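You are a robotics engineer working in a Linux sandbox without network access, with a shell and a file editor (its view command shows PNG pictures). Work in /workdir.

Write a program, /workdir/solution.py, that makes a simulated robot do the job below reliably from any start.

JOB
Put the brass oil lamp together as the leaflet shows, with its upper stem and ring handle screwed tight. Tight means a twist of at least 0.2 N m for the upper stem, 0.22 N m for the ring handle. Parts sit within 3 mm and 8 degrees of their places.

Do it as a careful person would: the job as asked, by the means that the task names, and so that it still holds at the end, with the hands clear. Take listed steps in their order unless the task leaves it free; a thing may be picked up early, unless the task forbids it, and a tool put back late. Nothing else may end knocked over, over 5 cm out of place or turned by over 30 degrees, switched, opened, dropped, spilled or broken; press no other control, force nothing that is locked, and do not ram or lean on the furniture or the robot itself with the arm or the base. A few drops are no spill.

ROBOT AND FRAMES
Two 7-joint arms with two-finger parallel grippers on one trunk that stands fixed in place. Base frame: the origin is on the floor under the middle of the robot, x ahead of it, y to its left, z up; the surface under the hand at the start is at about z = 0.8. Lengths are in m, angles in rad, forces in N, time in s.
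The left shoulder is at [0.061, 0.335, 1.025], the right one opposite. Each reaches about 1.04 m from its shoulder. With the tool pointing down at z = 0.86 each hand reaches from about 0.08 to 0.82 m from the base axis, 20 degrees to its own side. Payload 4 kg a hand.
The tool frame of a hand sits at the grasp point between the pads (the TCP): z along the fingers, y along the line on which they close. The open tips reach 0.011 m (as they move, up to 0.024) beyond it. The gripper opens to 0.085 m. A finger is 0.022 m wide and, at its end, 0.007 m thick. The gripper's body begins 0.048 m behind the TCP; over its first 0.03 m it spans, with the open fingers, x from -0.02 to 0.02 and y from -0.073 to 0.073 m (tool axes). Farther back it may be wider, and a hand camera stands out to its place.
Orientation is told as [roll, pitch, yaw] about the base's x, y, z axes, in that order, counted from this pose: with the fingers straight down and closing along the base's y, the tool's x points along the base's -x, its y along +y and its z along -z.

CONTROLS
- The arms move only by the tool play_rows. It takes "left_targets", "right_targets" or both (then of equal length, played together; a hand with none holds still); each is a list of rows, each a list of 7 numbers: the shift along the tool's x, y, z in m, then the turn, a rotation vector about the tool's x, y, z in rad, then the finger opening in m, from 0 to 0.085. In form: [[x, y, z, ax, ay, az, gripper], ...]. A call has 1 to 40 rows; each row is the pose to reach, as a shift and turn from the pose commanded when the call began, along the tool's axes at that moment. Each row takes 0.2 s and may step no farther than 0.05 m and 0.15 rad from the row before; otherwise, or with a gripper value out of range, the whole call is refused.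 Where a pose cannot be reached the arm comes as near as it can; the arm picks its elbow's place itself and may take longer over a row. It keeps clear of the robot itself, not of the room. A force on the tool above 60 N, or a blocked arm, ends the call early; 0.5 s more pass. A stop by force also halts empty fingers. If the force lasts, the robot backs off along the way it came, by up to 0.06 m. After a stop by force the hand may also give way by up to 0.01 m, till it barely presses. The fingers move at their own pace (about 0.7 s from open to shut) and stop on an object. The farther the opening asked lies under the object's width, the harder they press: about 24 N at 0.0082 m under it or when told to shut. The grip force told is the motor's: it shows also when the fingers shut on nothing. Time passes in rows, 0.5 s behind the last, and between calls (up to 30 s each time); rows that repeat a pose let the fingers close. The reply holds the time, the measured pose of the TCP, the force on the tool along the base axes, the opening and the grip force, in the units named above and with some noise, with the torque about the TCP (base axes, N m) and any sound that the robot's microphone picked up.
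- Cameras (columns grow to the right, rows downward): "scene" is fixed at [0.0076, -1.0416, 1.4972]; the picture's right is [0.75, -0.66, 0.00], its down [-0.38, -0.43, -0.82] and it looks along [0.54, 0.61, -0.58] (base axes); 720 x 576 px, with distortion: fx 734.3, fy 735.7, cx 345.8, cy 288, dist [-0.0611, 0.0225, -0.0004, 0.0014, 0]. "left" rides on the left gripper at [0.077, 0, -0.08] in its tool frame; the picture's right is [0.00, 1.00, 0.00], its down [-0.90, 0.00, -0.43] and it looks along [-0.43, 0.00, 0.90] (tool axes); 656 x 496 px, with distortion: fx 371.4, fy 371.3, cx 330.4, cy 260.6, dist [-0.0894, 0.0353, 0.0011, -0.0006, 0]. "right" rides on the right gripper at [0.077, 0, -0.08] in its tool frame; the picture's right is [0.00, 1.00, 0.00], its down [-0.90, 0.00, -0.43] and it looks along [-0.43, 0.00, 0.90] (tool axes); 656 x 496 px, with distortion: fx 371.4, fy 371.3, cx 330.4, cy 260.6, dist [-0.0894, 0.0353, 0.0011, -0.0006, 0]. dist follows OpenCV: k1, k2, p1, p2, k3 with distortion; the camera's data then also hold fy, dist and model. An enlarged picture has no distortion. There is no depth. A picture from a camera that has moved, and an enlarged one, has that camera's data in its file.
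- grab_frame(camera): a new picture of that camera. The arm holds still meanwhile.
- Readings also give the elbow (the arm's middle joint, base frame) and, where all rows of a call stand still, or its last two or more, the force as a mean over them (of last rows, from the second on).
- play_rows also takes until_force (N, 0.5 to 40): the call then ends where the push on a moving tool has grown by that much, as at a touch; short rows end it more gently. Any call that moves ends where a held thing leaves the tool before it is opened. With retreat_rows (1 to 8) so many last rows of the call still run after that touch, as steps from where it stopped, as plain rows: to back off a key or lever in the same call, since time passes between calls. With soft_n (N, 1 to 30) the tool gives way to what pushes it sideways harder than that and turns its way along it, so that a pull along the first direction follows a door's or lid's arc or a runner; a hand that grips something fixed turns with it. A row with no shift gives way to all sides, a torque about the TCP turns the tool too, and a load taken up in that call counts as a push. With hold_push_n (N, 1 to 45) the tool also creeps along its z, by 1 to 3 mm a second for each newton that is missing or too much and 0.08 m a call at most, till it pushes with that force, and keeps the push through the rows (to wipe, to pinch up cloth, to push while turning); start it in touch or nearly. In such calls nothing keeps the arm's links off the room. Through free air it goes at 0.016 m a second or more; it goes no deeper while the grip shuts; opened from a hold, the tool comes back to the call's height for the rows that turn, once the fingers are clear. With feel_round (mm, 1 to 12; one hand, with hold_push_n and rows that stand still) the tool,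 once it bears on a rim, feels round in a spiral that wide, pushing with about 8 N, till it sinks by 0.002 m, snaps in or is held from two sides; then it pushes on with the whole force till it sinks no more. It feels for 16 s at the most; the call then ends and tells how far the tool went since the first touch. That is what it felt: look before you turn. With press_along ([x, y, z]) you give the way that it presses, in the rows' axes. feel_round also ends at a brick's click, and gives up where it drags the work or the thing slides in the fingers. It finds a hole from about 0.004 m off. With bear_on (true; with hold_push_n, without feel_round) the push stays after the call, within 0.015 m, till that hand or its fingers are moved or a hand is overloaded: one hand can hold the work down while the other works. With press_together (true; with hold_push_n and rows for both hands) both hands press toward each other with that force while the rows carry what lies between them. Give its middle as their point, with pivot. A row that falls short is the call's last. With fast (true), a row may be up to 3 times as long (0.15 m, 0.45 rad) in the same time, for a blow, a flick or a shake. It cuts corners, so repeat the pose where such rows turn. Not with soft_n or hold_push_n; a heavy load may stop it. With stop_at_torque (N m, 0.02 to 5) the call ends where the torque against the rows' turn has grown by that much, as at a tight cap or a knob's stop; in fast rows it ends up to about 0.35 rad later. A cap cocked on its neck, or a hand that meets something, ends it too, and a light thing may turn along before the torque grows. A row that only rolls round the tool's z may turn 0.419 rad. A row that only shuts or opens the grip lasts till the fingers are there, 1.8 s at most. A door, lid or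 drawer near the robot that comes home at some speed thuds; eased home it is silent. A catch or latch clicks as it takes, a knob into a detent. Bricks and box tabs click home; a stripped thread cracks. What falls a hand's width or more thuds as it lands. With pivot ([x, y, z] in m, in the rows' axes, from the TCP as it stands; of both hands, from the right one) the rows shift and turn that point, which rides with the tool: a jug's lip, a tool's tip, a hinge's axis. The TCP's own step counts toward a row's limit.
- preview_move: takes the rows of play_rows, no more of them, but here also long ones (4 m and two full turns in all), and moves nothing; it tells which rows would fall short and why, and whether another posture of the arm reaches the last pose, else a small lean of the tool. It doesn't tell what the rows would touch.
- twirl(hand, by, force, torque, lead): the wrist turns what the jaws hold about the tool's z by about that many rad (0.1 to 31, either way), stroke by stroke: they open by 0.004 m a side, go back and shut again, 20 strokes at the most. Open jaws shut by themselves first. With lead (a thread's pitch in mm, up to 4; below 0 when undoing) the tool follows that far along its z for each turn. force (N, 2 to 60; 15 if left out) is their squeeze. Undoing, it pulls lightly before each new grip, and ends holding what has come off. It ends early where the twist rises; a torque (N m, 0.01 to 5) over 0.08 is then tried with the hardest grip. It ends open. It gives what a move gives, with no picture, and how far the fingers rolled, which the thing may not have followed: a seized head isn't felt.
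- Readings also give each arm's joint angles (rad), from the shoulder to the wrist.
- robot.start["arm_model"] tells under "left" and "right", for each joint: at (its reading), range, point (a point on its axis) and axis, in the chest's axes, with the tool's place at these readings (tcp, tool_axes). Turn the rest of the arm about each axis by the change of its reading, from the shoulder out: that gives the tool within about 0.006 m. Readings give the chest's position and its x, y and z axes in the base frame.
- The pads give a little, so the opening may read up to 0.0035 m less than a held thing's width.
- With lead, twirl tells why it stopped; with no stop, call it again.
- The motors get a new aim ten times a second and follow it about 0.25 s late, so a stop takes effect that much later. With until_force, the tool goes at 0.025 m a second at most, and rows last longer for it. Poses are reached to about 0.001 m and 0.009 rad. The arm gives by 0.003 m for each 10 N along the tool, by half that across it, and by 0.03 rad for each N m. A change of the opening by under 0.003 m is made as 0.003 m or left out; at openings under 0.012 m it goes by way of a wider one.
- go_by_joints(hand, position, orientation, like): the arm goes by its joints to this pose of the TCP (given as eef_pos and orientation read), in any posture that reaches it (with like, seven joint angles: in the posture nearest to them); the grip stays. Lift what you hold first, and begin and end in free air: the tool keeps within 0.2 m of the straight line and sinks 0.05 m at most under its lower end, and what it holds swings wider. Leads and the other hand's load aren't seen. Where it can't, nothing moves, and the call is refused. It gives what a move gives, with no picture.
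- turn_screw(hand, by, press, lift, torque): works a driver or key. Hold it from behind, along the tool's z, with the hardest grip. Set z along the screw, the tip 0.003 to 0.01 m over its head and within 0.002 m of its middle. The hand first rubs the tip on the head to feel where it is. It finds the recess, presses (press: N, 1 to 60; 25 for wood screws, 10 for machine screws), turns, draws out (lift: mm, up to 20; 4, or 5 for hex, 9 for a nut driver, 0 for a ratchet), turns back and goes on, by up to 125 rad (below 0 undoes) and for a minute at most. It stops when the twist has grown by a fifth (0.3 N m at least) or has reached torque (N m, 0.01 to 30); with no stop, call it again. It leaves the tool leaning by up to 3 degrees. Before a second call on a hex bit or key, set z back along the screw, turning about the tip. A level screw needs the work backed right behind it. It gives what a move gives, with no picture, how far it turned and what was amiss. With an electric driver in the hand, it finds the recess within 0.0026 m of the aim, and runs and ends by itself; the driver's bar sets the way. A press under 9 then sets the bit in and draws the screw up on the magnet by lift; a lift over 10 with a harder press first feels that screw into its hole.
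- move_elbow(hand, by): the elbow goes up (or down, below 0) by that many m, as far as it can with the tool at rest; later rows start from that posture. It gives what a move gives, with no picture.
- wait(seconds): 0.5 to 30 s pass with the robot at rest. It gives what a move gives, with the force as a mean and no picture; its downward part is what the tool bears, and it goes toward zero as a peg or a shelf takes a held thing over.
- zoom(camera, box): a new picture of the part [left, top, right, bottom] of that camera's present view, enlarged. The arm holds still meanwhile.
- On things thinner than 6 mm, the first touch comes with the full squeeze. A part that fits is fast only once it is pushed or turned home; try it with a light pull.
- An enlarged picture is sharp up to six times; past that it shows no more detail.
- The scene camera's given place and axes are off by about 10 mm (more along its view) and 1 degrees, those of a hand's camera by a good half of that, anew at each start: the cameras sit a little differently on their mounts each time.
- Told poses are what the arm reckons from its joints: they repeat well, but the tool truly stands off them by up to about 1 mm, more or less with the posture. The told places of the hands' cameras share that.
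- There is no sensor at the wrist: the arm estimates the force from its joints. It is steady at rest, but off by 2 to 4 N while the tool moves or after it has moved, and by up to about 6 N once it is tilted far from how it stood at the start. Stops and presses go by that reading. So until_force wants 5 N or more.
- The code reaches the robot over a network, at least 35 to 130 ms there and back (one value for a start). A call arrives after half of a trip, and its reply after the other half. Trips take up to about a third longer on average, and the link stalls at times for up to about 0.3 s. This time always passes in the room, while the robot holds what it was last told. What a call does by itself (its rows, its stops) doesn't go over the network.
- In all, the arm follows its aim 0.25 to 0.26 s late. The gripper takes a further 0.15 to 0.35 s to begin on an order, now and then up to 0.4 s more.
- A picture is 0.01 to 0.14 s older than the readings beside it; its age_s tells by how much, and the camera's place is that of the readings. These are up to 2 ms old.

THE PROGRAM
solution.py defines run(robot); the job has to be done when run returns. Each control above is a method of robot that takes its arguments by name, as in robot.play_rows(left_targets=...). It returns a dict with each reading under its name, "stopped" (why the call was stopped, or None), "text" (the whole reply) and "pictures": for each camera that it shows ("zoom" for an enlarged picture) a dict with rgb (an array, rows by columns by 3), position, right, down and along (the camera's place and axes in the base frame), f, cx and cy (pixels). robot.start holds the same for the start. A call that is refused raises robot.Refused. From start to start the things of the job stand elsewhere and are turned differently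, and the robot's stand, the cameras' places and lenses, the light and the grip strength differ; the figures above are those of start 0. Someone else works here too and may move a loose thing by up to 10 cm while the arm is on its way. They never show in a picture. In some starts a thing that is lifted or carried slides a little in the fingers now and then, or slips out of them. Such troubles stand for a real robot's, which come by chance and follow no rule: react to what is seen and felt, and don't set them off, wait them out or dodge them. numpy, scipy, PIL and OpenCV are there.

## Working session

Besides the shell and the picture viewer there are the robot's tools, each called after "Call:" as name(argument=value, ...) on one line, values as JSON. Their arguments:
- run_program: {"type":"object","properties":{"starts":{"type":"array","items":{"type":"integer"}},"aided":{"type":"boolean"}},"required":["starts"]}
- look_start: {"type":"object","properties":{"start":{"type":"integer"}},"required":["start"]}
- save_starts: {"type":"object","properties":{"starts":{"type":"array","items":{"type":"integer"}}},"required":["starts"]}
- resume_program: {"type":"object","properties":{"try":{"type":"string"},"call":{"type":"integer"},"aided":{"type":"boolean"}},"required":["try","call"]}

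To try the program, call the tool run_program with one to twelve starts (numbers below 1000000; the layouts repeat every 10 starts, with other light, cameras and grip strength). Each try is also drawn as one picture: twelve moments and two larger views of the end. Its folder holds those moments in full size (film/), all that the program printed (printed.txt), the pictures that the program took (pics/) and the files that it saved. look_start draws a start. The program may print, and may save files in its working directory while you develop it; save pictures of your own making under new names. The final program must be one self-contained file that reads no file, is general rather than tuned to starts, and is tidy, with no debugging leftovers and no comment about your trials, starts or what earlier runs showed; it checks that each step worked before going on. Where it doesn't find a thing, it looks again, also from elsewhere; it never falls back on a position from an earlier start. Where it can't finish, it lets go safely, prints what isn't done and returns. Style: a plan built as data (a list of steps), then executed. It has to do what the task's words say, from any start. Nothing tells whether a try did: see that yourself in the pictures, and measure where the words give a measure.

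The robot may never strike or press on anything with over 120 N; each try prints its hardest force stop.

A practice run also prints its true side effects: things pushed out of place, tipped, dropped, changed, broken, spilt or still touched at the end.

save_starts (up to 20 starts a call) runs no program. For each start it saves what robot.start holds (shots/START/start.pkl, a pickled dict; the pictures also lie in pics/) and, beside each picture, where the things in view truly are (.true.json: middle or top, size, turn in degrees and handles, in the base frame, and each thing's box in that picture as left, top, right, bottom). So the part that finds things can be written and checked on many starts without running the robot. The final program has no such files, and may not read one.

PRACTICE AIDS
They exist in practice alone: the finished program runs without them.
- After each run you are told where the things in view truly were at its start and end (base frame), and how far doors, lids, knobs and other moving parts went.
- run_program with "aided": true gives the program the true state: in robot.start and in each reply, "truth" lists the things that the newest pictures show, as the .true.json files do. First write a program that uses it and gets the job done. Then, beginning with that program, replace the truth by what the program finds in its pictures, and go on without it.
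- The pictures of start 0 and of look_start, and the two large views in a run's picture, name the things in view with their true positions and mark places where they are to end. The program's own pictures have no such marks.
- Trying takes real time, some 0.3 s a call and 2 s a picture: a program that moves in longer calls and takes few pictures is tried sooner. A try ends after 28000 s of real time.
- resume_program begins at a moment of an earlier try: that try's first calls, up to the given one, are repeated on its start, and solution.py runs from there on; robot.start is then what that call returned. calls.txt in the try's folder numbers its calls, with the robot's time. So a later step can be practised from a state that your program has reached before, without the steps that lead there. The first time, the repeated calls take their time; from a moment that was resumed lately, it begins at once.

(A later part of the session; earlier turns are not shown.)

```bash
cd /workdir && cat src/h_bench.py src/i_survey.py
```

```text
# ---------------------------------------------------------------- what stands on the table, and ways round it

MAT_THICKNESS = 14 * MM
SHADE_BLOCK = Shape(prism(oblong(8, 13.5), 0, 13))
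FIELD_ORIGIN, FIELD_SIZE = np.array([0.36, -0.64]), np.array([0.70, 1.28])


class Bench:
    """The table with its mats, the lamp's parts and everything else that is in the way."""

    def __init__(self):
        self.table, self.edge = 0.8, (0.0, 0.0)
        self.mats, self.blocks, self.things = [], [], []
        self.clutter, self.spot, self.done = np.empty((0, 3)), None, {}

    def part(self, kind):
        return next(thing for thing in self.things if thing.kind is kind)

    @property
    def loose(self):
        return [thing for thing in self.things if thing not in self.done.values()]

    @property
    def missing(self):
        """The sorts of part whose place is not known, once for each piece."""
        return [kind for kind in KINDS for _ in range(kind.count - sum(thing.kind is kind for thing in self.things))]

    def add(self, thing):
        """Notes a part, and the block that holds it if it is a standing shade."""
        self.things.append(thing)
        T = pose(spin(heading(thing.T))[:3, :3], (*thing.T[:2, 3], self.table + MAT_THICKNESS))
        known = any(np.linalg.norm((block - T)[:2, 3]) < 0.01 for _, block in self.blocks)
        if thing.kind is SHADE and thing.T[2, 2] > 0.95 and not known:
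            self.blocks.append((SHADE_BLOCK, T))

    def move(self, part, T):
        """Notes where a part stands; those that it bears go with it."""
        for thing in self.things:
            if thing.host is part:
                self.move(thing, T @ inv(part.T) @ thing.T)
        part.T = T

    def drop_lost(self):
        """Strikes off the parts that have gone astray and the steps done with them; gives those parts."""
        lost = [thing for thing in self.things if thing.lost]
        self.things = [thing for thing in self.things if not thing.lost]
        self.done = {step: thing for step, thing in self.done.items() if thing not in lost}
        return lost

    def ground(self, points, border=3 * MM):
        """The height of the table or mat under these points."""
        unseen = (np.abs(points[..., 1]) > FIELD_SIZE[1] / 2) | (points[..., 0] > FIELD_ORIGIN[0] + FIELD_SIZE[0] - 0.05)
        height = self.table + np.where(points[..., 0] > np.polyval(self.edge, points[..., 1]) - 0.02, 0.33 * unseen, -0.15)
        for shape, T in self.mats:
            over = (np.abs(apply(inv(T), points)[..., :2]) < shape.high[:2] + border).all(-1)
            height[over] = self.table + MAT_THICKNESS
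        return height

    def bodies(self, without=()):
        return self.mats + self.blocks + [thing.body for thing in self.things if thing not in without]

    def cloud(self, without=(), cell=3 * MM):
        bodies = self.bodies(without)[len(self.mats):]
        y = np.arange(-0.6, 0.6, 0.01)
        edges = [np.c_[np.polyval(self.edge, y) - 0.01, y, self.table + 0 * y]]
        edges += [apply(T, shape.edge_at[shape.edge_at[:, 2] > 0.013][::2]) for shape, T in self.mats]
        return np.concatenate([self.clutter, *edges] + [apply(T, shape.cloud(cell)) for shape, T in bodies])

    def above_ground(self, tools, points):
        """For each tool pose, how high the lowest of these points of the tool stands."""
        at = points @ np.swapaxes(tools[:, :3, :3], 1, 2) + tools[:, None, :3, 3]
        return (at[..., 2] - self.ground(at)).min(1)


class Space:
    """The free space round one arm, as the bench stands now."""
    MARGIN = 22 * MM

    def __init__(self, bench, arm):
        self.bench, self.arm = bench, arm
        self.points = np.concatenate([bench.cloud([arm.load], 6 * MM), self.of_arm(arm.other, arm.other.q)])
        self.tree = cKDTree(self.points)
        self.load = apply(arm.hold, arm.load.kind.shape.cloud(8 * MM)) if arm.load else np.empty((0, 3))
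        self.gap = max(arm.gap, arm.grip)
        self.headroom = max((kind.height for kind in bench.missing), default=0.0)

    @staticmethod
    def of_arm(arm, q):
        """Points round an arm and its hand, with room to spare."""
        shell = unit([d for d in itertools.product((-1, 0, 1), repeat=3) if any(d)])
        links = arm.chain.spine(q[None])[0][:, None] + 0.08 * shell
        hand = apply(arm.chain.forward(q[None])[0][0], hand_corners(WIDE_OPEN))[::3, None] + 0.025 * shell[::3]
        return thin_out(np.concatenate([links.reshape(-1, 3), hand.reshape(-1, 3)]), 0.015)

    def distance(self, points, most):
        return np.minimum(self.tree.query(points, distance_upper_bound=most)[0], most).min(-1, initial=most)

    def room(self, q):
        """For each posture, how far arm, hand and load stay from everything."""
        tools, spine = self.arm.chain.forward(q)[0], self.arm.chain.spine(q)
        load = self.load @ np.swapaxes(tools[:, :3, :3], 1, 2) + tools[:, None, :3, 3]
        return np.min([hand_room(tools, self.gap, self.points), self.distance(load, 0.03),
                       self.bench.above_ground(tools, np.r_[hand_corners(self.gap), self.load]) - self.headroom,
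                       self.distance(spine, 0.1) - 0.06, (spine[..., 2] - self.bench.ground(spine)).min(1) - 0.06], 0)

    def raised(self, q):
        """Postures with the tool drawn back or lifted from where it is at q, and drawn in as far as the reach asks."""
        chain = self.arm.chain
        T = chain.forward(q[None])[0][0]
        inward = unit((apply(chain.chest, chain.shoulder) - T[:3, 3]) * (1, 1, 0))
        rises = self.bench.table + np.array([0.12, 0.2, 0.3, 0.4]) - T[2, 3]
        for shift in [-0.06 * T[:3, 2], 0.04 * UP, *np.outer(rises[rises > 0.05], UP)]:
            for back in (0.0, 0.04, 0.09, 0.16):
                path = chain.follow(q, between(T, shifted(T, shift + back * inward), 0.06))
                if path is not None and np.isfinite(chain.strain(path[-1])):
                    yield path[-1]
                    break

    def scattered(self, start, goal, count):
        """Free postures round the straight way from start to goal, clear of the trunk."""
        chain, chance = self.arm.chain, np.random.default_rng(count)
        q = start + (goal - start) * chance.random((20 * count, 1)) + chance.normal(0, 0.3, (20 * count, 7))
        tools, _, joints = chain.forward(q)
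        q = q[np.isfinite(chain.strain(q)) & (tools[:, 0, 3] > 0.33) & (joints[:, 5, 0] > 0.25) & (joints[:, 3, 1] * chain.side > 0.2)
              & (tools[:, 2, 3] < self.bench.table + 0.55)][:3 * count]
        return list(q[self.room(q) > self.MARGIN][:count]) if len(q) else []

    def route(self, start, goal):
        """Postures from start to goal between which the joints may go evenly, or None."""
        chain, nodes = self.arm.chain, [start, goal]
        ends = chain.forward(np.array(nodes))[0][:, :3, 3]
        at_ends = np.minimum(self.room(np.array(nodes)) - 3 * MM, self.MARGIN)

        @functools.cache
        def clear(i, j):
            q = np.linspace(nodes[i], nodes[j], 3 + int(np.abs(nodes[j] - nodes[i]) @ (30, 30, 25, 25, 14, 14, 5)))
            away = np.linalg.norm(chain.forward(q)[0][:, None, :3, 3] - ends, axis=-1)
            needed = np.minimum((at_ends + 0.12 * away).min(1), self.MARGIN)
            return all((self.room(q[k::5]) >= needed[k::5]).all() for k in range(min(5, len(q))))

        if clear(0, 1):
            return nodes
        for more in (lambda: [q for via in (start, goal, (start + goal) / 2) for q in self.raised(via)],
                     lambda: self.scattered(start, goal, 40)):
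            nodes += more()
            lengths = effort(np.array(nodes)[:, None], np.array(nodes)) + 0.3
            for _ in range(300):
                before, way = csgraph.dijkstra(lengths, indices=0, return_predecessors=True)[1], [1]
                while way[0] > 0:
                    way.insert(0, before[way[0]])
                if way[0] < 0:
                    break
                legs = sorted(zip(way, way[1:]), key=min)
                blocked = next((leg for leg in legs if not clear(*sorted(leg))), None)
                if blocked is None:
                    return [nodes[k] for k in way]
                lengths[blocked] = lengths[blocked[::-1]] = np.inf
        return None


def effort(a, b):
    """A measure of the way between postures."""
    return np.linalg.norm((b - a) * (1, 1, 1, 1, 0.7, 0.7, 0.5), axis=-1)


def go_evenly(arm, goal):
    """Takes the arm to a posture with all joints moving evenly: by rows if it is near, else by the joints."""
    start = arm.q
    pieces = int(np.ceil(np.abs(goal - start) @ (1, 1, 1, 1, 0.6, 0.6, 0.2) / 2.5))
    for q in np.linspace(start, goal, pieces + 1)[1:]:
        tools = arm.chain.forward(np.linspace(arm.q, q, 3 + int(10 * np.abs(q - arm.q).sum())))[0]
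        tools = shifted(tools, arm.T[:3, 3] - tools[0, :3, 3])
        by_rows = arm.chain.follow(arm.q, tools[1::3]) if np.abs(q - arm.q).max() < 0.9 else None
        if by_rows is None or np.abs(by_rows[-1] - q).max() > 0.2:
            with contextlib.suppress(Refusal):
                arm.swing_to(q)
                continue
        arm.rows(spaced(tools))


def spaced(tools, step=0.03, turn=0.11):
    """Poses along a path, as far apart as a row may go."""
    D = inv(tools[:-1]) @ tools[1:]
    length = np.maximum(np.linalg.norm(D[:, :3, 3], axis=1) / step, np.linalg.norm(rotvec(D[:, :3, :3]), axis=1) / turn)
    total = np.r_[0, np.cumsum(length + 1e-6)]
    at = np.linspace(0, total[-1], int(total[-1]) + 2)[1:]
    return pose(Slerp(total, Rotation.from_matrix(tools[:, :3, :3]))(at).as_matrix(),
                np.stack([np.interp(at, total, tools[:, k, 3]) for k in range(3)], 1))


# ---------------------------------------------------------------- what the first pictures tell of cameras and table

CLOTH = np.array([184.0, 177.0, 152.0])


def field_points(cell):
    """The middles of the cells of a level grid over the table; rows run along x."""
    return FIELD_ORIGIN + cell * np.moveaxis(np.indices((FIELD_SIZE / cell).round().astype(int)), 0, -1)


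def onto_field(view, image, height, cell):
    return view.onto_plane(image, (*FIELD_ORIGIN, height), cell, tuple((FIELD_SIZE / cell).round().astype(int)))


def silhouette(view, shape, T, mask=None, shrink=1):
    """Paints what a shape covers in a view."""
    mask = np.zeros(view.size[::-1] // shrink, np.uint8) if mask is None else mask
    front = (shape.normals * (apply(inv(T), view.eye) - shape.faces[:, 0])).sum(1) > 0
    uv, depth = view.project(apply(T, shape.faces[front]))
    for quad in (uv[depth.min(1) > 0.01] * 8 / shrink).round().astype(np.int32):
        cv2.fillConvexPoly(mask, quad, 1, shift=3)
    return mask


def unhidden(view):
    """Marks the pixels that show the scene, not the hand or the picture's rim."""
    mask = silhouette(view, *fingers_in(view)[0])
    mask[:3] = mask[-3:] = mask[:, :3] = mask[:, -3:] = 1
    return 1 - cv2.dilate(mask, np.ones((13, 13), np.uint8))


def peak(scores):
    """Where a match is best, from the middle of the search and to a fraction of a cell; None if it is poor."""
    at = np.array(np.unravel_index(scores.argmax(), scores.shape))
    if scores.max() < 0.85 or at.min() == 0 or at.max() == len(scores) - 1:
        return None
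    S = scores[at[0] - 1:at[0] + 2, at[1] - 1:at[1] + 2]
    mixed = (S[0, 0] + S[2, 2] - S[0, 2] - S[2, 0]) / 4
    curve = np.array([[S[0, 1] + S[2, 1] - 2 * S[1, 1], mixed], [mixed, S[1, 0] + S[1, 2] - 2 * S[1, 1]]])
    if np.linalg.eigvalsh(curve)[1] > -0.004:
        return None
    return at - len(scores) // 2 - np.linalg.solve(curve, [S[2, 1] - S[0, 1], S[1, 2] - S[1, 0]]) / 2


def match_marks(views, table, reach, half=14):
    """Finds marks on the table in several views: rows of the mark's number, the view's number and its ray."""
    plans = [onto_field(view, view.rgb[..., 1] // 2 + view.rgb[..., 2] // 2, table, MM) for view in views]
    valid = [np.packbits(cv2.erode(onto_field(view, unhidden(view), table, MM), np.ones((33, 33))), 1) for view in views]
    free = np.pad(np.ones(np.array(plans[0].shape) - 80, np.uint8), 40)
    rows = []
    for plan, shown in zip(plans, valid):
        corners = cv2.goodFeaturesToTrack(cv2.GaussianBlur(plan, (0, 0), 1.5), 150, 0.002, 28,
                                          mask=np.unpackbits(shown, 1) & free, blockSize=15)
        for c, r in [] if corners is None else corners.reshape(-1, 2).astype(int).tolist():
            def patch(image, size):
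                return np.log(image[r - size:r + size + 1, c - size:c + size + 1] + np.float32(10))
            mark, seen = patch(plan, half), []
            for k, view in enumerate(views):
                if mark.std() < 0.35 and valid[k][r, c // 8] & 128 >> c % 8:
                    at = peak(cv2.matchTemplate(patch(plans[k], half + reach), mark, cv2.TM_CCOEFF_NORMED))
                    if at is not None:
                        spot = np.r_[FIELD_ORIGIN + (at + (r, c)) * MM, table]
                        seen.append((len(rows), k, *view.rays(view.project(spot)[0])))
            if len(seen) >= 3:
                rows += seen
                cv2.circle(free, (c, r), 20, 0, -1)
    return np.array(rows).reshape(-1, 5)


def calibrate(arms, views, table):
    """Finds how each hand's camera sits from marks on the table seen from many sides; gives the table's height."""
    for arm in arms.values():
        arm.camera_offset = np.mean([(view.told_tool @ CAMERA - view.told)[:3, 3] for view in views if view.hand == arm.hand], 0)
    spread = np.array([*([0.012] * 3 + [8 * MM] * 3 + [0.5 * MM] * 3) * 2, 0.5 * MM])
    x = np.zeros(len(spread))

    def cameras(x):
        for arm, own in zip(arms.values(), x[:18].reshape(2, 9)):
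            arm.mount, arm.offset = pose(rot(own[:3]), own[3:6]), own[6:]
        return np.array([arms[view.hand].correct(view).T for view in views])

    for reach, scale in ((18, 2 * MM), (5, 0.5 * MM), (4, 0.3 * MM)):
        cameras(x)
        rows = match_marks(views, table + x[18], reach)
        if len(rows) < 100:
            raise Trouble("the table shows too few marks to set the cameras by")
        mark, seen_by = np.unique(rows[:, 0], return_inverse=True)[1], rows[:, 1].astype(int)
        weight = np.ones(len(rows))

        def mean(values):
            return (np.bincount(mark, weight * values) / np.bincount(mark, weight))[mark]

        def misses(x):
            T = cameras(x)[seen_by]
            ray = (T[:, :3, :3] @ rows[:, 2:, None])[..., 0]
            at = T[:, :2, 3] + ray[:, :2] * ((table + x[18] - T[:, 2, 3]) / ray[:, 2])[:, None]
            return (at - np.stack([mean(at[:, 0]), mean(at[:, 1])], 1)) / scale

        for slack in np.maximum(3 - 0.5 * np.arange(10), 1):
            square = (misses(x) ** 2).sum(1)
            weight = 1 / (1 + (square + mean(square)) / slack ** 2 / 2) ** 2
            miss, w = misses(x).ravel(), np.repeat(weight, 2) * 0.1
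            J = np.stack([(misses(x + step).ravel() - miss) / 1e-5 for step in 1e-5 * np.eye(len(x))], 1)
            x = x - np.linalg.solve(J.T @ (J * w[:, None]) + np.diag(spread ** -2), J.T @ (w * miss) + x / spread ** 2)
    cameras(x)
    return table + x[18]


def balance(arm, views, table, cell=4 * MM):
    """Evens out a camera's brightness and colour cast by the pale ground of the tablecloth."""
    own = [view for view in views if view.hand == arm.hand]
    middle = np.abs(field_points(cell)[..., 0] - 0.71) < 0.19
    colours = np.concatenate([onto_field(view, view.rgb, table, cell)[middle & (onto_field(view, unhidden(view), table, cell) > 0)]
                              for view in own]) + np.float32(1)
    pale = colours[colours[:, 1] > np.percentile(colours[:, 1], 60)]
    arm.gain = np.float32(CLOTH / np.median(pale / pale[:, 1:2], 0) / np.median(pale[:, 1]))
    for view in own:
        arm.correct(view)


def find_mats(views, table, cell=2 * MM):
    """The blue mats as (shape, pose)."""
    blue = shown = 0
    for view in views:
        r, g, b = np.moveaxis(np.log(cv2.blur(view.rgb, (3, 3)) * view.gain + 12), 2, 0)
        free = unhidden(view)
        blue = blue + onto_field(view, ramp(b - r, 0.12, 0.28).astype(np.float32) * free, table + MAT_THICKNESS, cell)
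        shown = shown + onto_field(view, free.astype(np.float32), table + MAT_THICKNESS, cell)
    mask = cv2.morphologyEx((blue > 0.65 * shown + 0.5).astype(np.uint8), cv2.MORPH_OPEN, np.ones((3, 3)))
    labels = ndimage.label(cv2.dilate(mask, np.ones((13, 13))))[0] * mask
    mats = []
    for k in np.nonzero(np.bincount(labels.ravel())[1:] * cell ** 2 > 0.01)[0] + 1:
        middle, size, angle = cv2.minAreaRect((field_points(cell)[labels == k] / MM).astype(np.float32))
        shape = Shape(prism(oblong(size[0] / 2 - 0.5, size[1] / 2 - 0.5), 0, MAT_THICKNESS / MM))
        mats.append((shape, shifted(spin(angle * DEG), (middle[0] * MM, middle[1] * MM, table))))
    return mats


def stereo_points(a, b):
    """The points of the room that two views, side by side, both show."""
    if (inv(a.T) @ b.T)[0, 3] < 0:
        a, b = b, a
    x = unit(b.eye - a.eye)
    y = unit(np.cross(a.T[:3, 2], x))
    R = np.stack([x, y, np.cross(x, y)], 1)

    def level(view, image):
        return cv2.warpPerspective(image, a.K @ R.T @ view.T[:3, :3] @ np.linalg.inv(view.K), tuple(view.size))

    def detail(view):
        grey = np.log(cv2.GaussianBlur(view.rgb.sum(2, dtype=np.float32), (0, 0), 0.8) + 30)
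        return level(view, np.clip(128 + 250 * (grey - cv2.GaussianBlur(grey, (0, 0), 6)), 0, 255).astype(np.uint8))

    matcher = cv2.StereoSGBM_create(4, 112, 7, 400, 3000, 1, 31, 12, 150, 1)
    left, right = (np.pad(detail(view), ((0, 0), (116, 0)), constant_values=128) for view in (a, b))
    shift = matcher.compute(left, right)[:, 116:].astype(np.float32) / 16
    grid = np.moveaxis(np.indices(shift.shape, np.float32)[::-1], 0, -1)
    textured = cv2.blur(np.abs(cv2.Sobel(left[:, 116:], cv2.CV_32F, 1, 0)), (9, 9)) > 22
    in_both = level(a, unhidden(a)) & cv2.remap(level(b, unhidden(b)), grid[..., 0] - shift, grid[..., 1], cv2.INTER_NEAREST)
    known = (shift > 4) & textured & (in_both > 0) & (grid % 2 == 0).all(-1)
    depth = a.K[0, 0] * np.linalg.norm(b.eye - a.eye) / shift[known]
    return (a.eye + (a.rays(grid[known]) * depth[:, None]) @ R.T).astype(np.float32)


def find_edge(clouds, table):
    """The table's front edge, as the slope and offset of x over y."""
    points = np.concatenate([cloud[np.abs(cloud[:, 2] - table) < 5 * MM] for cloud in clouds])
    bands = np.arange(-0.3, 0.31, 0.1)
    fronts = [np.percentile(np.r_[points[np.abs(points[:, 1] - y) < 0.05, 0], 0.6], 2) for y in bands]
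    return tuple(stats.theilslopes(fronts, bands)[:2])


def find_relief(views, clouds, table, cell=0.01):
    """The height of whatever stands on the table, over a grid."""
    shape = (*(FIELD_SIZE / cell).round().astype(int), 40)
    corner = np.r_[FIELD_ORIGIN, table]
    hits, passed = np.zeros((2, *shape), np.int8)
    for points in clouds:
        hits += np.histogramdd(points, shape, np.c_[corner, corner + cell * np.array(shape)])[0] >= 5
    hits = np.where(hits > 0, ndimage.maximum_filter(hits, 3), 0)
    voxels = corner + cell * (np.argwhere(hits) + 0.5)
    for view, points in zip(views, clouds):
        uv, depth = view.project(points)
        nearest = np.full(view.size // 4 + 1, np.inf)
        np.minimum.at(nearest, tuple((uv[view.inside(uv)] // 4).astype(int).T), depth[view.inside(uv)])
        uv, depth = view.project(voxels)
        behind = ndimage.minimum_filter(nearest, 4)[tuple(np.clip(uv // 4, 0, view.size // 4).astype(int).T)]
        passed[hits > 0] += view.inside(uv) & np.isfinite(behind) & (behind > depth + 0.025)
    solid = hits > 2 * passed
    labels = ndimage.label(ndimage.binary_dilation(solid, np.ones((3, 3, 3))))[0]
    solid &= (np.bincount(labels[solid], minlength=labels.max() + 1) >= 12)[labels]
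    return ndimage.grey_closing(np.where(solid.any(2), (39.5 - solid[..., ::-1].argmax(2)) * cell, 0), 3)


def clutter_points(bench, relief, cell=0.01):
    """Points over the things in the relief that are neither mats nor parts of the lamp."""
    at = np.dstack([field_points(cell) + cell / 2, bench.table + relief])
    tall = at[..., 2] > bench.ground(at, 0.015) + 0.018
    parts = cKDTree(np.concatenate([np.empty((0, 3))] + [apply(thing.T, thing.kind.shape.cloud(6 * MM)) for thing in bench.things]))
    tall &= parts.query(at, distance_upper_bound=0.03)[0] > 0.022
    labels = ndimage.label(tall, np.ones((3, 3)))[0]
    tall &= np.bincount(labels.ravel())[labels] >= 5
    height = np.where(tall, relief + cell / 2, 0)
    low = np.maximum(ndimage.minimum_filter(height, 3), cell / 2)
    columns = [np.c_[np.tile(spot[:2], (len(z), 1)), bench.table + z]
               for spot, a, b in zip(at[tall], low[tall], height[tall]) for z in [np.arange(b, a - cell / 2, -cell)]]
    return np.concatenate([np.empty((0, 3)), *columns])
```

```bash
cd /workdir && cat src/j_find.py src/k_grasp.py
```

```text
# ---------------------------------------------------------------- where wide pictures show brass

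PLAN_CELL = 2.5 * MM
LARGE = (PAN, FOOT, FONT, BAR)


@dataclass(eq=False)
class Site:
    """A place that deserves a close look, with the sorts of part that may lie there."""
    centre: np.ndarray
    radius: float
    kinds: list
    views: list = field(default_factory=list)
    verdict: tuple = (None, None, 0.0)


def brass_plan(bench, views):
    """For each cell of the table's plan, how well the views agree that brass stands over it, and at what height."""
    heights = bench.table + np.arange(6, 50, 2.5) * MM
    total = np.zeros((len(heights), *field_points(PLAN_CELL).shape), np.uint16)
    for view in views:
        covered = np.zeros(view.size[::-1], np.uint8)
        for thing in bench.things:
            silhouette(view, *thing.body, covered)
        for layer, z in zip(total, heights):
            layer += onto_field(view, view.brass * (1 - covered[..., None]), z, PLAN_CELL)
    brass = total[..., 0] / np.maximum(total[..., 1], np.float32(640))
    brass *= heights[:, None, None] > bench.ground(np.dstack([field_points(PLAN_CELL), brass[0]])) + 4 * MM
    return brass.max(0), np.tensordot(heights, brass ** 6, 1) / (brass ** 6 + 1e-9).sum(0)


def footprint(points, shape):
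    """Marks the cells of a plan under points that are given from its corner."""
    mask = np.zeros(shape, np.uint8)
    mask[tuple(np.clip((points[:, :2] / PLAN_CELL).round().astype(int), 0, np.array(shape) - 1).T)] = 1
    return cv2.morphologyEx(mask, cv2.MORPH_CLOSE, np.ones((3, 3)))


def find_sites(bench, views, wanted):
    """Places where the wanted sorts of part may lie, the likeliest first."""
    plan, height = brass_plan(bench, views)
    spots, sites = np.dstack([field_points(PLAN_CELL), height]), []

    def claim(points):
        plan[cv2.dilate(footprint(points - (*FIELD_ORIGIN, 0), plan.shape), np.ones((5, 5))) > 0] = 0.3

    for thing in bench.things:
        claim(apply(thing.T, thing.kind.shape.cloud(2 * MM)))
    for kind in (kind for kind in LARGE if kind in wanted):
        matches = []
        for turn in spin(np.arange(0, 2 * np.pi / kind.turns, 4 * DEG) if kind.turns else np.zeros(1)):
            inside = footprint(apply(turn, kind.shape.cloud(2 * MM)) + 32 * PLAN_CELL, (65, 65))
            beside = cv2.dilate(inside, np.ones((7, 7))) - cv2.dilate(inside, np.ones((3, 3)))
            score = cv2.filter2D(plan, -1, inside / inside.sum() - beside / beside.sum())
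            matches.append((score.max(), spots[np.unravel_index(score.argmax(), plan.shape)], turn))
        score, centre, turn = max(matches, key=lambda match: match[0])
        if score > 0.15:
            claim(apply(turn, kind.shape.cloud(2 * MM)) + centre)
            sites.append(Site(np.r_[centre[:2], bench.ground(centre[None])[0] + kind.height / 2], kind.shape.radius + 0.012, [kind]))
    small, peaks = list(dict.fromkeys(kind for kind in wanted if kind not in LARGE)), []
    smooth = cv2.GaussianBlur(plan, (0, 0), 0.8) * (np.abs(bench.ground(spots) - bench.table) < 0.05)
    while small and smooth.max() > 0.55:
        top = np.unravel_index(smooth.argmax(), plan.shape)
        labels = ndimage.label(smooth > smooth[top] - 0.15)[0]
        blob = (labels == labels[top]) & (np.linalg.norm((spots - spots[top])[..., :2], axis=2) < 0.075)
        if ndimage.distance_transform_edt(blob).max() * PLAN_CELL < 0.033:
            centre = spots[blob].mean(0)
            near_mat = np.mean([bench.ground(centre[None], border)[0] > bench.table for border in (0.03, 0.06, 0.1, 0.15)])
            peaks.append((smooth[top] + 0.3 * near_mat, Site(centre, 0.05, small)))
        labels = ndimage.label(smooth > 0.5)[0]
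        smooth[cv2.dilate(blob.astype(np.uint8), np.ones((5, 5))) > 0] = 0
        smooth[(labels == labels[top]) & (cv2.dilate(blob.astype(np.uint8), np.ones((13, 13))) > 0)] = 0
    return sites + [site for _, site in sorted(peaks, key=lambda peak: -peak[0])]


@functools.cache
def resting(kind):
    """The rotations in which a sort of part stays put on a level top, the upright one first."""
    centre = kind.shape.cloud(2.5 * MM).mean(0)
    planes = ConvexHull(kind.shape.vertices - centre).equations
    under = -planes[:, :3] * planes[:, 3:]
    steady = planes[(under @ planes[:, :3].T + planes[:, 3]).max(1) < 0.05 * MM]
    for nudge in rot(np.r_[np.eye(3), -np.eye(3)] * 8 * DEG):
        met = (steady[:, :3] @ nudge @ planes[:, :3].T / -planes[:, 3]).argmax(1)
        steady = steady[angle_between(planes[met, :3], steady[:, :3]) < 35 * DEG]
    downs = [-UP]
    for down in steady[np.argsort(-steady[:, 3]), :3]:
        alike = spin(np.arange(0, 1, 1 / (kind.turns or 72)) * 2 * np.pi)[:, :3, :3] @ down
        alike = np.r_[alike, alike * (1, 1, -1)] if kind.flips else alike
        if kind is not FOOT and angle_between(alike[:, None], downs).min() > 20 * DEG:
            downs.append(down)
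    return [swing(down, -UP) for down in downs]


# ---------------------------------------------------------------- telling which part lies at a site, and how

LOOSE, LEVEL = (4 * MM,) * 3 + (0.2,) * 3, (4 * MM,) * 3 + (0.004, 0.004, 0.2)


class Outlines:
    """The brass in a site's pictures on a coarse grid, for trying silhouettes against."""
    HALF, SHIFT = 80, 40

    def __init__(self, bench, site):
        self.site, self.cell = site, site.radius / 50
        self.steps = np.mgrid[-24:25:1.5, -24:25:1.5, -18:25:1.5].reshape(3, -1).T * self.cell
        self.maps, size = [], 2 * self.HALF
        known = [apply(T, shape.cloud(1.5 * MM)) for shape, T in bench.bodies()[len(bench.mats):]
                 if np.linalg.norm(apply(T, shape.middle) - site.centre) < shape.radius + 3 * site.radius]
        for view in site.views:
            uv, depth = view.project(site.centre)
            scale = depth / view.K[0, 0] / self.cell
            crop = cv2.warpAffine(cv2.blur(view.brass, (max(1, round(1 / scale)),) * 2),
                                  np.c_[np.eye(2) * scale, self.HALF - uv * scale], (size, size)) / np.float32(255)

            def cells(points, view=view, uv=uv, scale=scale):
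                return ((view.project(points)[0] - uv) * scale).round().astype(int)

            evidence = 2 * crop[..., 0] - crop[..., 1]
            for points in known:
                evidence *= 1 - self.splat(cells(points) + self.HALF, (size, size))
            moved = np.clip(cells(site.centre + self.steps) + self.SHIFT, 0, 2 * self.SHIFT)
            self.maps.append((cells, np.pad(evidence, size), moved @ (1, 2 * self.SHIFT + 1)))

    @staticmethod
    def splat(cells, size):
        mask = np.zeros((size[1] + 4, size[0] + 4), np.float32)
        mask[tuple((cells[((cells >= 0) & (cells < size)).all(1)] + 2).T[::-1])] = 1
        return cv2.morphologyEx(mask, cv2.MORPH_CLOSE, np.ones((3, 3)))[2:-2, 2:-2]

    def match(self, kind, R, middle):
        """Where a part so turned covers most brass and least else: that area, its share of the silhouette and the pose."""
        cloud = kind.shape.cloud(1.5 * MM if kind not in LARGE else 2 * MM)
        points = (cloud[(cloud[:, 2] >= kind.brass[0] * MM) & (cloud[:, 2] <= kind.brass[1] * MM)] - kind.shape.middle) @ R.T + middle
        total, area = 0, 0
        for cells, evidence, moved in self.maps:
            at = cells(points) - cells(middle)
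            low, size = at.min(0), np.ptp(at, axis=0) + 1
            mask, (x, y) = self.splat(at - low, size), low + 3 * self.HALF - self.SHIFT
            window = evidence[y:y + size[1] + 2 * self.SHIFT, x:x + size[0] + 2 * self.SHIFT]
            total, area = total + cv2.matchTemplate(window, mask, cv2.TM_CCORR).ravel()[moved], area + mask.sum()
        best = total.argmax()
        return Match(kind, total[best], total[best] / area, R, self.site.centre + self.steps[best])

    def climb(self, match):
        """Turns a match while that makes it better."""
        axes = np.eye(3)[:3 if match.kind.turns else 2]
        for angle in np.array([20, 20, 10, 10, 5]) * DEG * min(1, 0.04 / match.kind.shape.radius):
            tried = [self.match(match.kind, match.R @ turn, match.middle) for turn in rot(np.r_[axes, -axes] * angle)]
            match = max([match, *tried], key=lambda match: match.area)
        return match


@dataclass
class Match:
    kind: Kind
    area: float
    share: float
    R: np.ndarray
    middle: np.ndarray


def attitudes(kind, R):
    """Rotations that stand for all the ways in which a part may rest so."""
    on_end = abs(R[2, 2]) > 0.999
    period = 2 * np.pi / kind.turns if on_end and kind.turns else 2 * np.pi
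    count = 1 if on_end and not kind.turns else int(np.ceil(period / np.clip(8 * MM / kind.shape.radius, 6 * DEG, 30 * DEG)))
    return spin(np.arange(count) * period / count)[:, :3, :3] @ R


def settled(bench, kind, T, views, slack, without=()):
    """A guess at a part's pose, fitted to its close pictures."""
    guess = Guess(kind.shape, T, slack)
    fit([guess], views, bench.bodies(without), np.multiply((3, 2, 1.2, 0.7, 0.5), 2 if kind in LARGE else 1), 0.7 * MM)
    return guess


def recognise(bench, site):
    """The missing part that best explains a site's pictures and how well they bear it out, or (None, 0)."""
    kinds = [kind for kind in site.kinds if kind in bench.missing]
    if len(site.views) < 2 or not kinds:
        return None, 0.0
    outlines, level, free = Outlines(bench, site), [], []
    for kind, R in ((kind, R) for kind in kinds for R in resting(kind)):
        tried = sorted((outlines.match(kind, R, site.centre) for R in attitudes(kind, R)), key=lambda match: -match.area)
        level += tried[:1] + [match for match in tried if angle_between(match.R[:, 2], tried[0].R[:, 2]) > 120 * DEG][:1]
    most = max(100, *(match.area for match in level))
    for match in sorted((outlines.climb(match) for match in level if match.area > 0.55 * most), key=lambda match: -match.area):
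        if not any(other.kind is match.kind and angle_between(other.R[:, 2], match.R[:, 2]) < 12 * DEG for other in free):
            free.append(match)
    free = [match for match in free if match.area > 0.7 * free[0].area][:8]
    rated = []
    for match in free + [match for match in level if match.area > 0.5 * most and any(match.kind is other.kind for other in free)]:
        on_end = abs(match.R[2, 2]) > 0.9999
        guess = settled(bench, match.kind, pose(match.R, match.middle - match.R @ match.kind.shape.middle), site.views,
                        LEVEL if on_end else LOOSE)
        evidence = (guess.borne.sum() - 0.3 * guess.shown.sum()) * (1 + 0.1 * on_end + 0.1 * (guess.T[2, 2] > 0.8))
        rated.append((evidence, guess.support, Thing(match.kind, guess.T)))
    for view in site.views:
        view.forget()
    note('rated', site.centre / MM, len(site.views), *[(t.kind.name, np.degrees(np.arccos(min(1, t.T[2, 2]))), e / MM, s) for e, s, t in sorted(rated, key=lambda r: -r[0])[:3]])  # dev
    _, support, thing = max(rated, key=lambda entry: entry[0], default=(0, 0.0, None))
    return thing, support


def verdict(bench, site):
    """What recognise makes of a site; it is asked again only where something has changed."""
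    near = [thing for thing in bench.things if np.linalg.norm(thing.middle - site.centre) < thing.kind.shape.radius + 1.5 * site.radius]
    known, thing, _ = site.verdict
    if known != (len(site.views), near) or (thing and thing.kind not in bench.missing):
        site.verdict = (len(site.views), near), *recognise(bench, site)
    return site.verdict[1:]


def overlaps(bench, thing):
    """Whether a thing would lie in the place of a known one."""
    tree = cKDTree(apply(thing.T, thing.kind.shape.cloud(3 * MM)))
    others = [apply(other.T, other.kind.shape.cloud(3 * MM)) for other in bench.things if other is not thing]
    return any((tree.query(points, distance_upper_bound=0.01)[0] < 2.5 * MM).sum() > 0.2 * min(tree.n, len(points)) for points in others)


def accept(bench, sites):
    """Notes the parts that the pictures of these sites bear out, the clearest first; gives the sites that are left."""
    for least in (0.62, 0.55, 0.5, 0.47):
        for site in list(sites):
            thing, support = verdict(bench, site)
            if support > least and not overlaps(bench, thing):
                bench.add(thing)
                sites = [other for other in sites if other is not site]
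    return sites


# ---------------------------------------------------------------- choosing how to take a part and put it down

BACK_OFF = np.array([8, 18, 30, 45]) * MM


@functools.cache
def grasps(kind):
    """Ways to hold a sort of part: tool poses in its frame, the widths held and how poor each is."""
    rows = []
    for width, closing, low, high in np.array(kind.grips) * MM:
        tip, spots = fingertip(width), np.outer(np.linspace(low, high, 5), UP)
        for pitch, across, depth in itertools.product(np.arange(-120, 181, 10) * DEG, (-6, 0, 6), (4, 8, 13)):
            G = pose(rot(UP * (closing / MM - 90) * DEG) @ TOOL_DOWN @ rot(pitch * EY), spots[2])
            G = G @ pose(p=(across * MM, 0, depth * MM - tip))
            x, _, z = apply(inv(G), spots).T
            touch = ramp(np.minimum(11 * MM - np.abs(x), tip - z), 0, 4.5 * MM).mean()
            if touch > 0.45:
                rows.append((G, width, 2 * (1 - touch) + 0.01 * abs(across) + 0.25 * min(abs(pitch - 44 * DEG), 1.5)))
    G, widths, costs = map(np.array, zip(*rows))
    fits = np.zeros(len(G), bool)
    for width in np.unique(widths):
        fits[widths == width] = hand_room(G[widths == width], width + 4 * MM, kind.shape.cloud(2.5 * MM), 2 * MM) > 1.5 * MM
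    return G[fits], widths[fits], costs[fits]


def look_alikes(kind):
    """The turns of a sort of part that make no difference to a grip."""
    count = kind.turns or 24
    turns = spin(np.arange(count) * 2 * np.pi / count)
    return np.r_[turns, turns @ upside_down(kind)] if kind.flips else turns


def upside_down(kind):
    return pose(np.diag([1.0, -1.0, -1.0]), UP * kind.height)


@dataclass
class Stance:
    """How the hand stands at a part: it comes or goes open by way of back, and laden by way of above."""
    cost: float
    tool: np.ndarray
    part: np.ndarray
    opening: float
    back: np.ndarray
    above: np.ndarray
    q_back: np.ndarray
    q_above: np.ndarray


class Stances:
    """All the ways in which one arm can hold a part at any of some poses, with a straight rise from there."""

    def __init__(self, bench, arm, thing, poses, rise, holds, widths, extra=0.0):
        self.bench, self.arm, self.kind = bench, arm, thing.kind
        self.poses, self.rise, self.widths = poses, rise, widths
        self.tools = poses @ holds[:, None]
        self.rough = np.full(self.tools.shape[:2], np.inf)
        for n, tools in enumerate(self.tools):
            clear = bench.above_ground(tools, hand_corners(widths[n] + 4 * MM))
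            some = clear > 1.5 * MM
            if some.any():
                self.rough[n, some] = self.reaches(tools[some])[1].min(1) + 0.8 * ramp(clear[some], 5 * MM, 1.5 * MM) ** 2
        self.rough += extra
        self.bound = self.rough.min(1)
        centre = apply(poses[0], thing.kind.shape.middle)
        points = np.concatenate([bench.cloud([thing]), Space.of_arm(arm.other, arm.other.rest)])
        away = np.linalg.norm(points - centre, axis=1) - np.linalg.norm(poses[:, :3, 3] - poses[0, :3, 3], axis=1).max()
        self.points = np.r_[points[away < 0.08], thin_out(points[(away >= 0.08) & (away < 0.45)], 8 * MM)]
        self.tree = cKDTree(self.points)

    def reaches(self, tools):
        q, low = self.arm.chain.postures(tools)
        high = self.arm.chain.postures(shifted(tools, UP * self.rise))[1]
        return q, (low + high) / 2 + 0.08 * effort(q, self.arm.q)

    def best(self, n):
        """The best stance with the n-th hold, or None."""
        options = np.argsort(self.rough[n])[:np.isfinite(self.rough[n]).sum()]
        room = hand_room(self.tools[n, options], self.widths[n] + 6 * MM, self.points, 10 * MM)
        costs = np.where(room > 1.5 * MM, self.rough[n, options] + self.cramped(room), np.inf)
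        best = None
        for k in np.argsort(costs)[:4]:
            if costs[k] < (best.cost if best else np.inf):
                stance = self.checked(n, options[k])
                best = stance if stance and (not best or stance.cost < best.cost) else best
        return best

    @staticmethod
    def cramped(room):
        return ramp(room, 10 * MM, 1.5 * MM) ** 2

    def follow(self, q, tools):
        """The postures along these tool poses if they are easy and free, else None."""
        chain = self.arm.chain
        path = chain.follow(q, tools)
        if path is None or np.isinf(chain.strain(path)).any():
            return None
        return path if self.tree.query(chain.spine(path), distance_upper_bound=0.08)[0].min() > 0.07 else None

    def checked(self, n, k):
        tool, width = self.tools[n, k], self.widths[n]
        above = shifted(tool, np.outer(np.linspace(0, self.rise, 2 + int(self.rise / 0.015)), UP))
        laden = hand_room(above, width, self.points, 10 * MM).min()
        (q,), (costs,) = self.reaches(tool[None])
        paths = (self.follow(start, above[[0, len(above) // 2, -1]]) for start in q[np.argsort(costs)[:min(3, np.isfinite(costs).sum())]])
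        rising = next((path for path in paths if path is not None), None) if laden > 1.5 * MM else None
        if rising is None:
            return None
        own, best = apply(self.poses[k], self.kind.shape.cloud(3 * MM)), None
        ways = [(-tool[:3, 2], 0.0), (UP, 0.1)]
        ways += [(tool[:3, 0], 0.5), (-tool[:3, 0], 0.5)] if self.rise == 0 else []
        for spare, (way, extra) in itertools.product((18 * MM, 11 * MM, 6 * MM), ways):
            cost = self.rough[n, k] + extra + 0.7 * ramp(spare, 18 * MM, 6 * MM) ** 2
            if best and cost + self.cramped(laden) >= best.cost:
                continue
            opening, back = min(width + spare, WIDE_OPEN), shifted(tool, np.outer(np.r_[0, BACK_OFF], way))
            room = min(hand_room(back, opening, self.points, 10 * MM).min(), hand_room(back[1:], opening, own, 3 * MM).min() * 4,
                       self.bench.above_ground(back, hand_corners(opening)).min() * 3, laden)
            cost += self.cramped(room)
            leaving = self.follow(rising[0], back[-1:]) if room > 1.5 * MM and not (best and cost >= best.cost) else None
            if leaving is not None:
                best = Stance(cost, tool, self.poses[k], opening, back[-1], above[-1], leaving[-1], rising[-1])
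        return best


@dataclass
class Goal:
    """Poses at which a part may end, how far above them it sets out, and what each costs."""
    poses: np.ndarray
    rise: float
    extra: np.ndarray | float = 0.0
    lean: float = np.pi


@dataclass
class Transfer:
    cost: float
    arm: Arm
    width: float
    pick: Stance
    place: Stance


def plan_transfer(bench, arm, thing, goal, beat=np.inf):
    """The best way for one arm to take a thing to a goal, or None."""
    holds, widths, costs = grasps(thing.kind)
    some = angle_between(holds[:, :3, 2], -UP) <= goal.lean
    holds, widths, costs = holds[some], widths[some], costs[some]
    lever = np.cross(thing.T[2, :3], thing.kind.shape.cloud(3 * MM).mean(0) - holds[:, :3, 3])
    costs = costs + np.linalg.norm(lever, axis=1) / 0.05 * (abs(thing.T[2, 2]) < 0.8)
    picks = Stances(bench, arm, thing, thing.T @ look_alikes(thing.kind), 0.035, holds, widths)
    some = np.nonzero(np.isfinite(picks.bound))[0]
    if not len(some):
        return None
    places = Stances(bench, arm, thing, goal.poses, goal.rise, holds[some], widths[some], goal.extra)
    bound, best = (costs + picks.bound)[some] + places.bound, None
    for m in np.argsort(bound):
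        if bound[m] >= beat:
            break
        n = some[m]
        place = places.best(m)
        pick = place and bound[m] - places.bound[m] + place.cost < beat and picks.best(n)
        if pick and costs[n] + pick.cost + place.cost < beat:
            best = Transfer(costs[n] + pick.cost + place.cost, arm, widths[n], pick, place)
            beat = best.cost - 0.1
    return best
```

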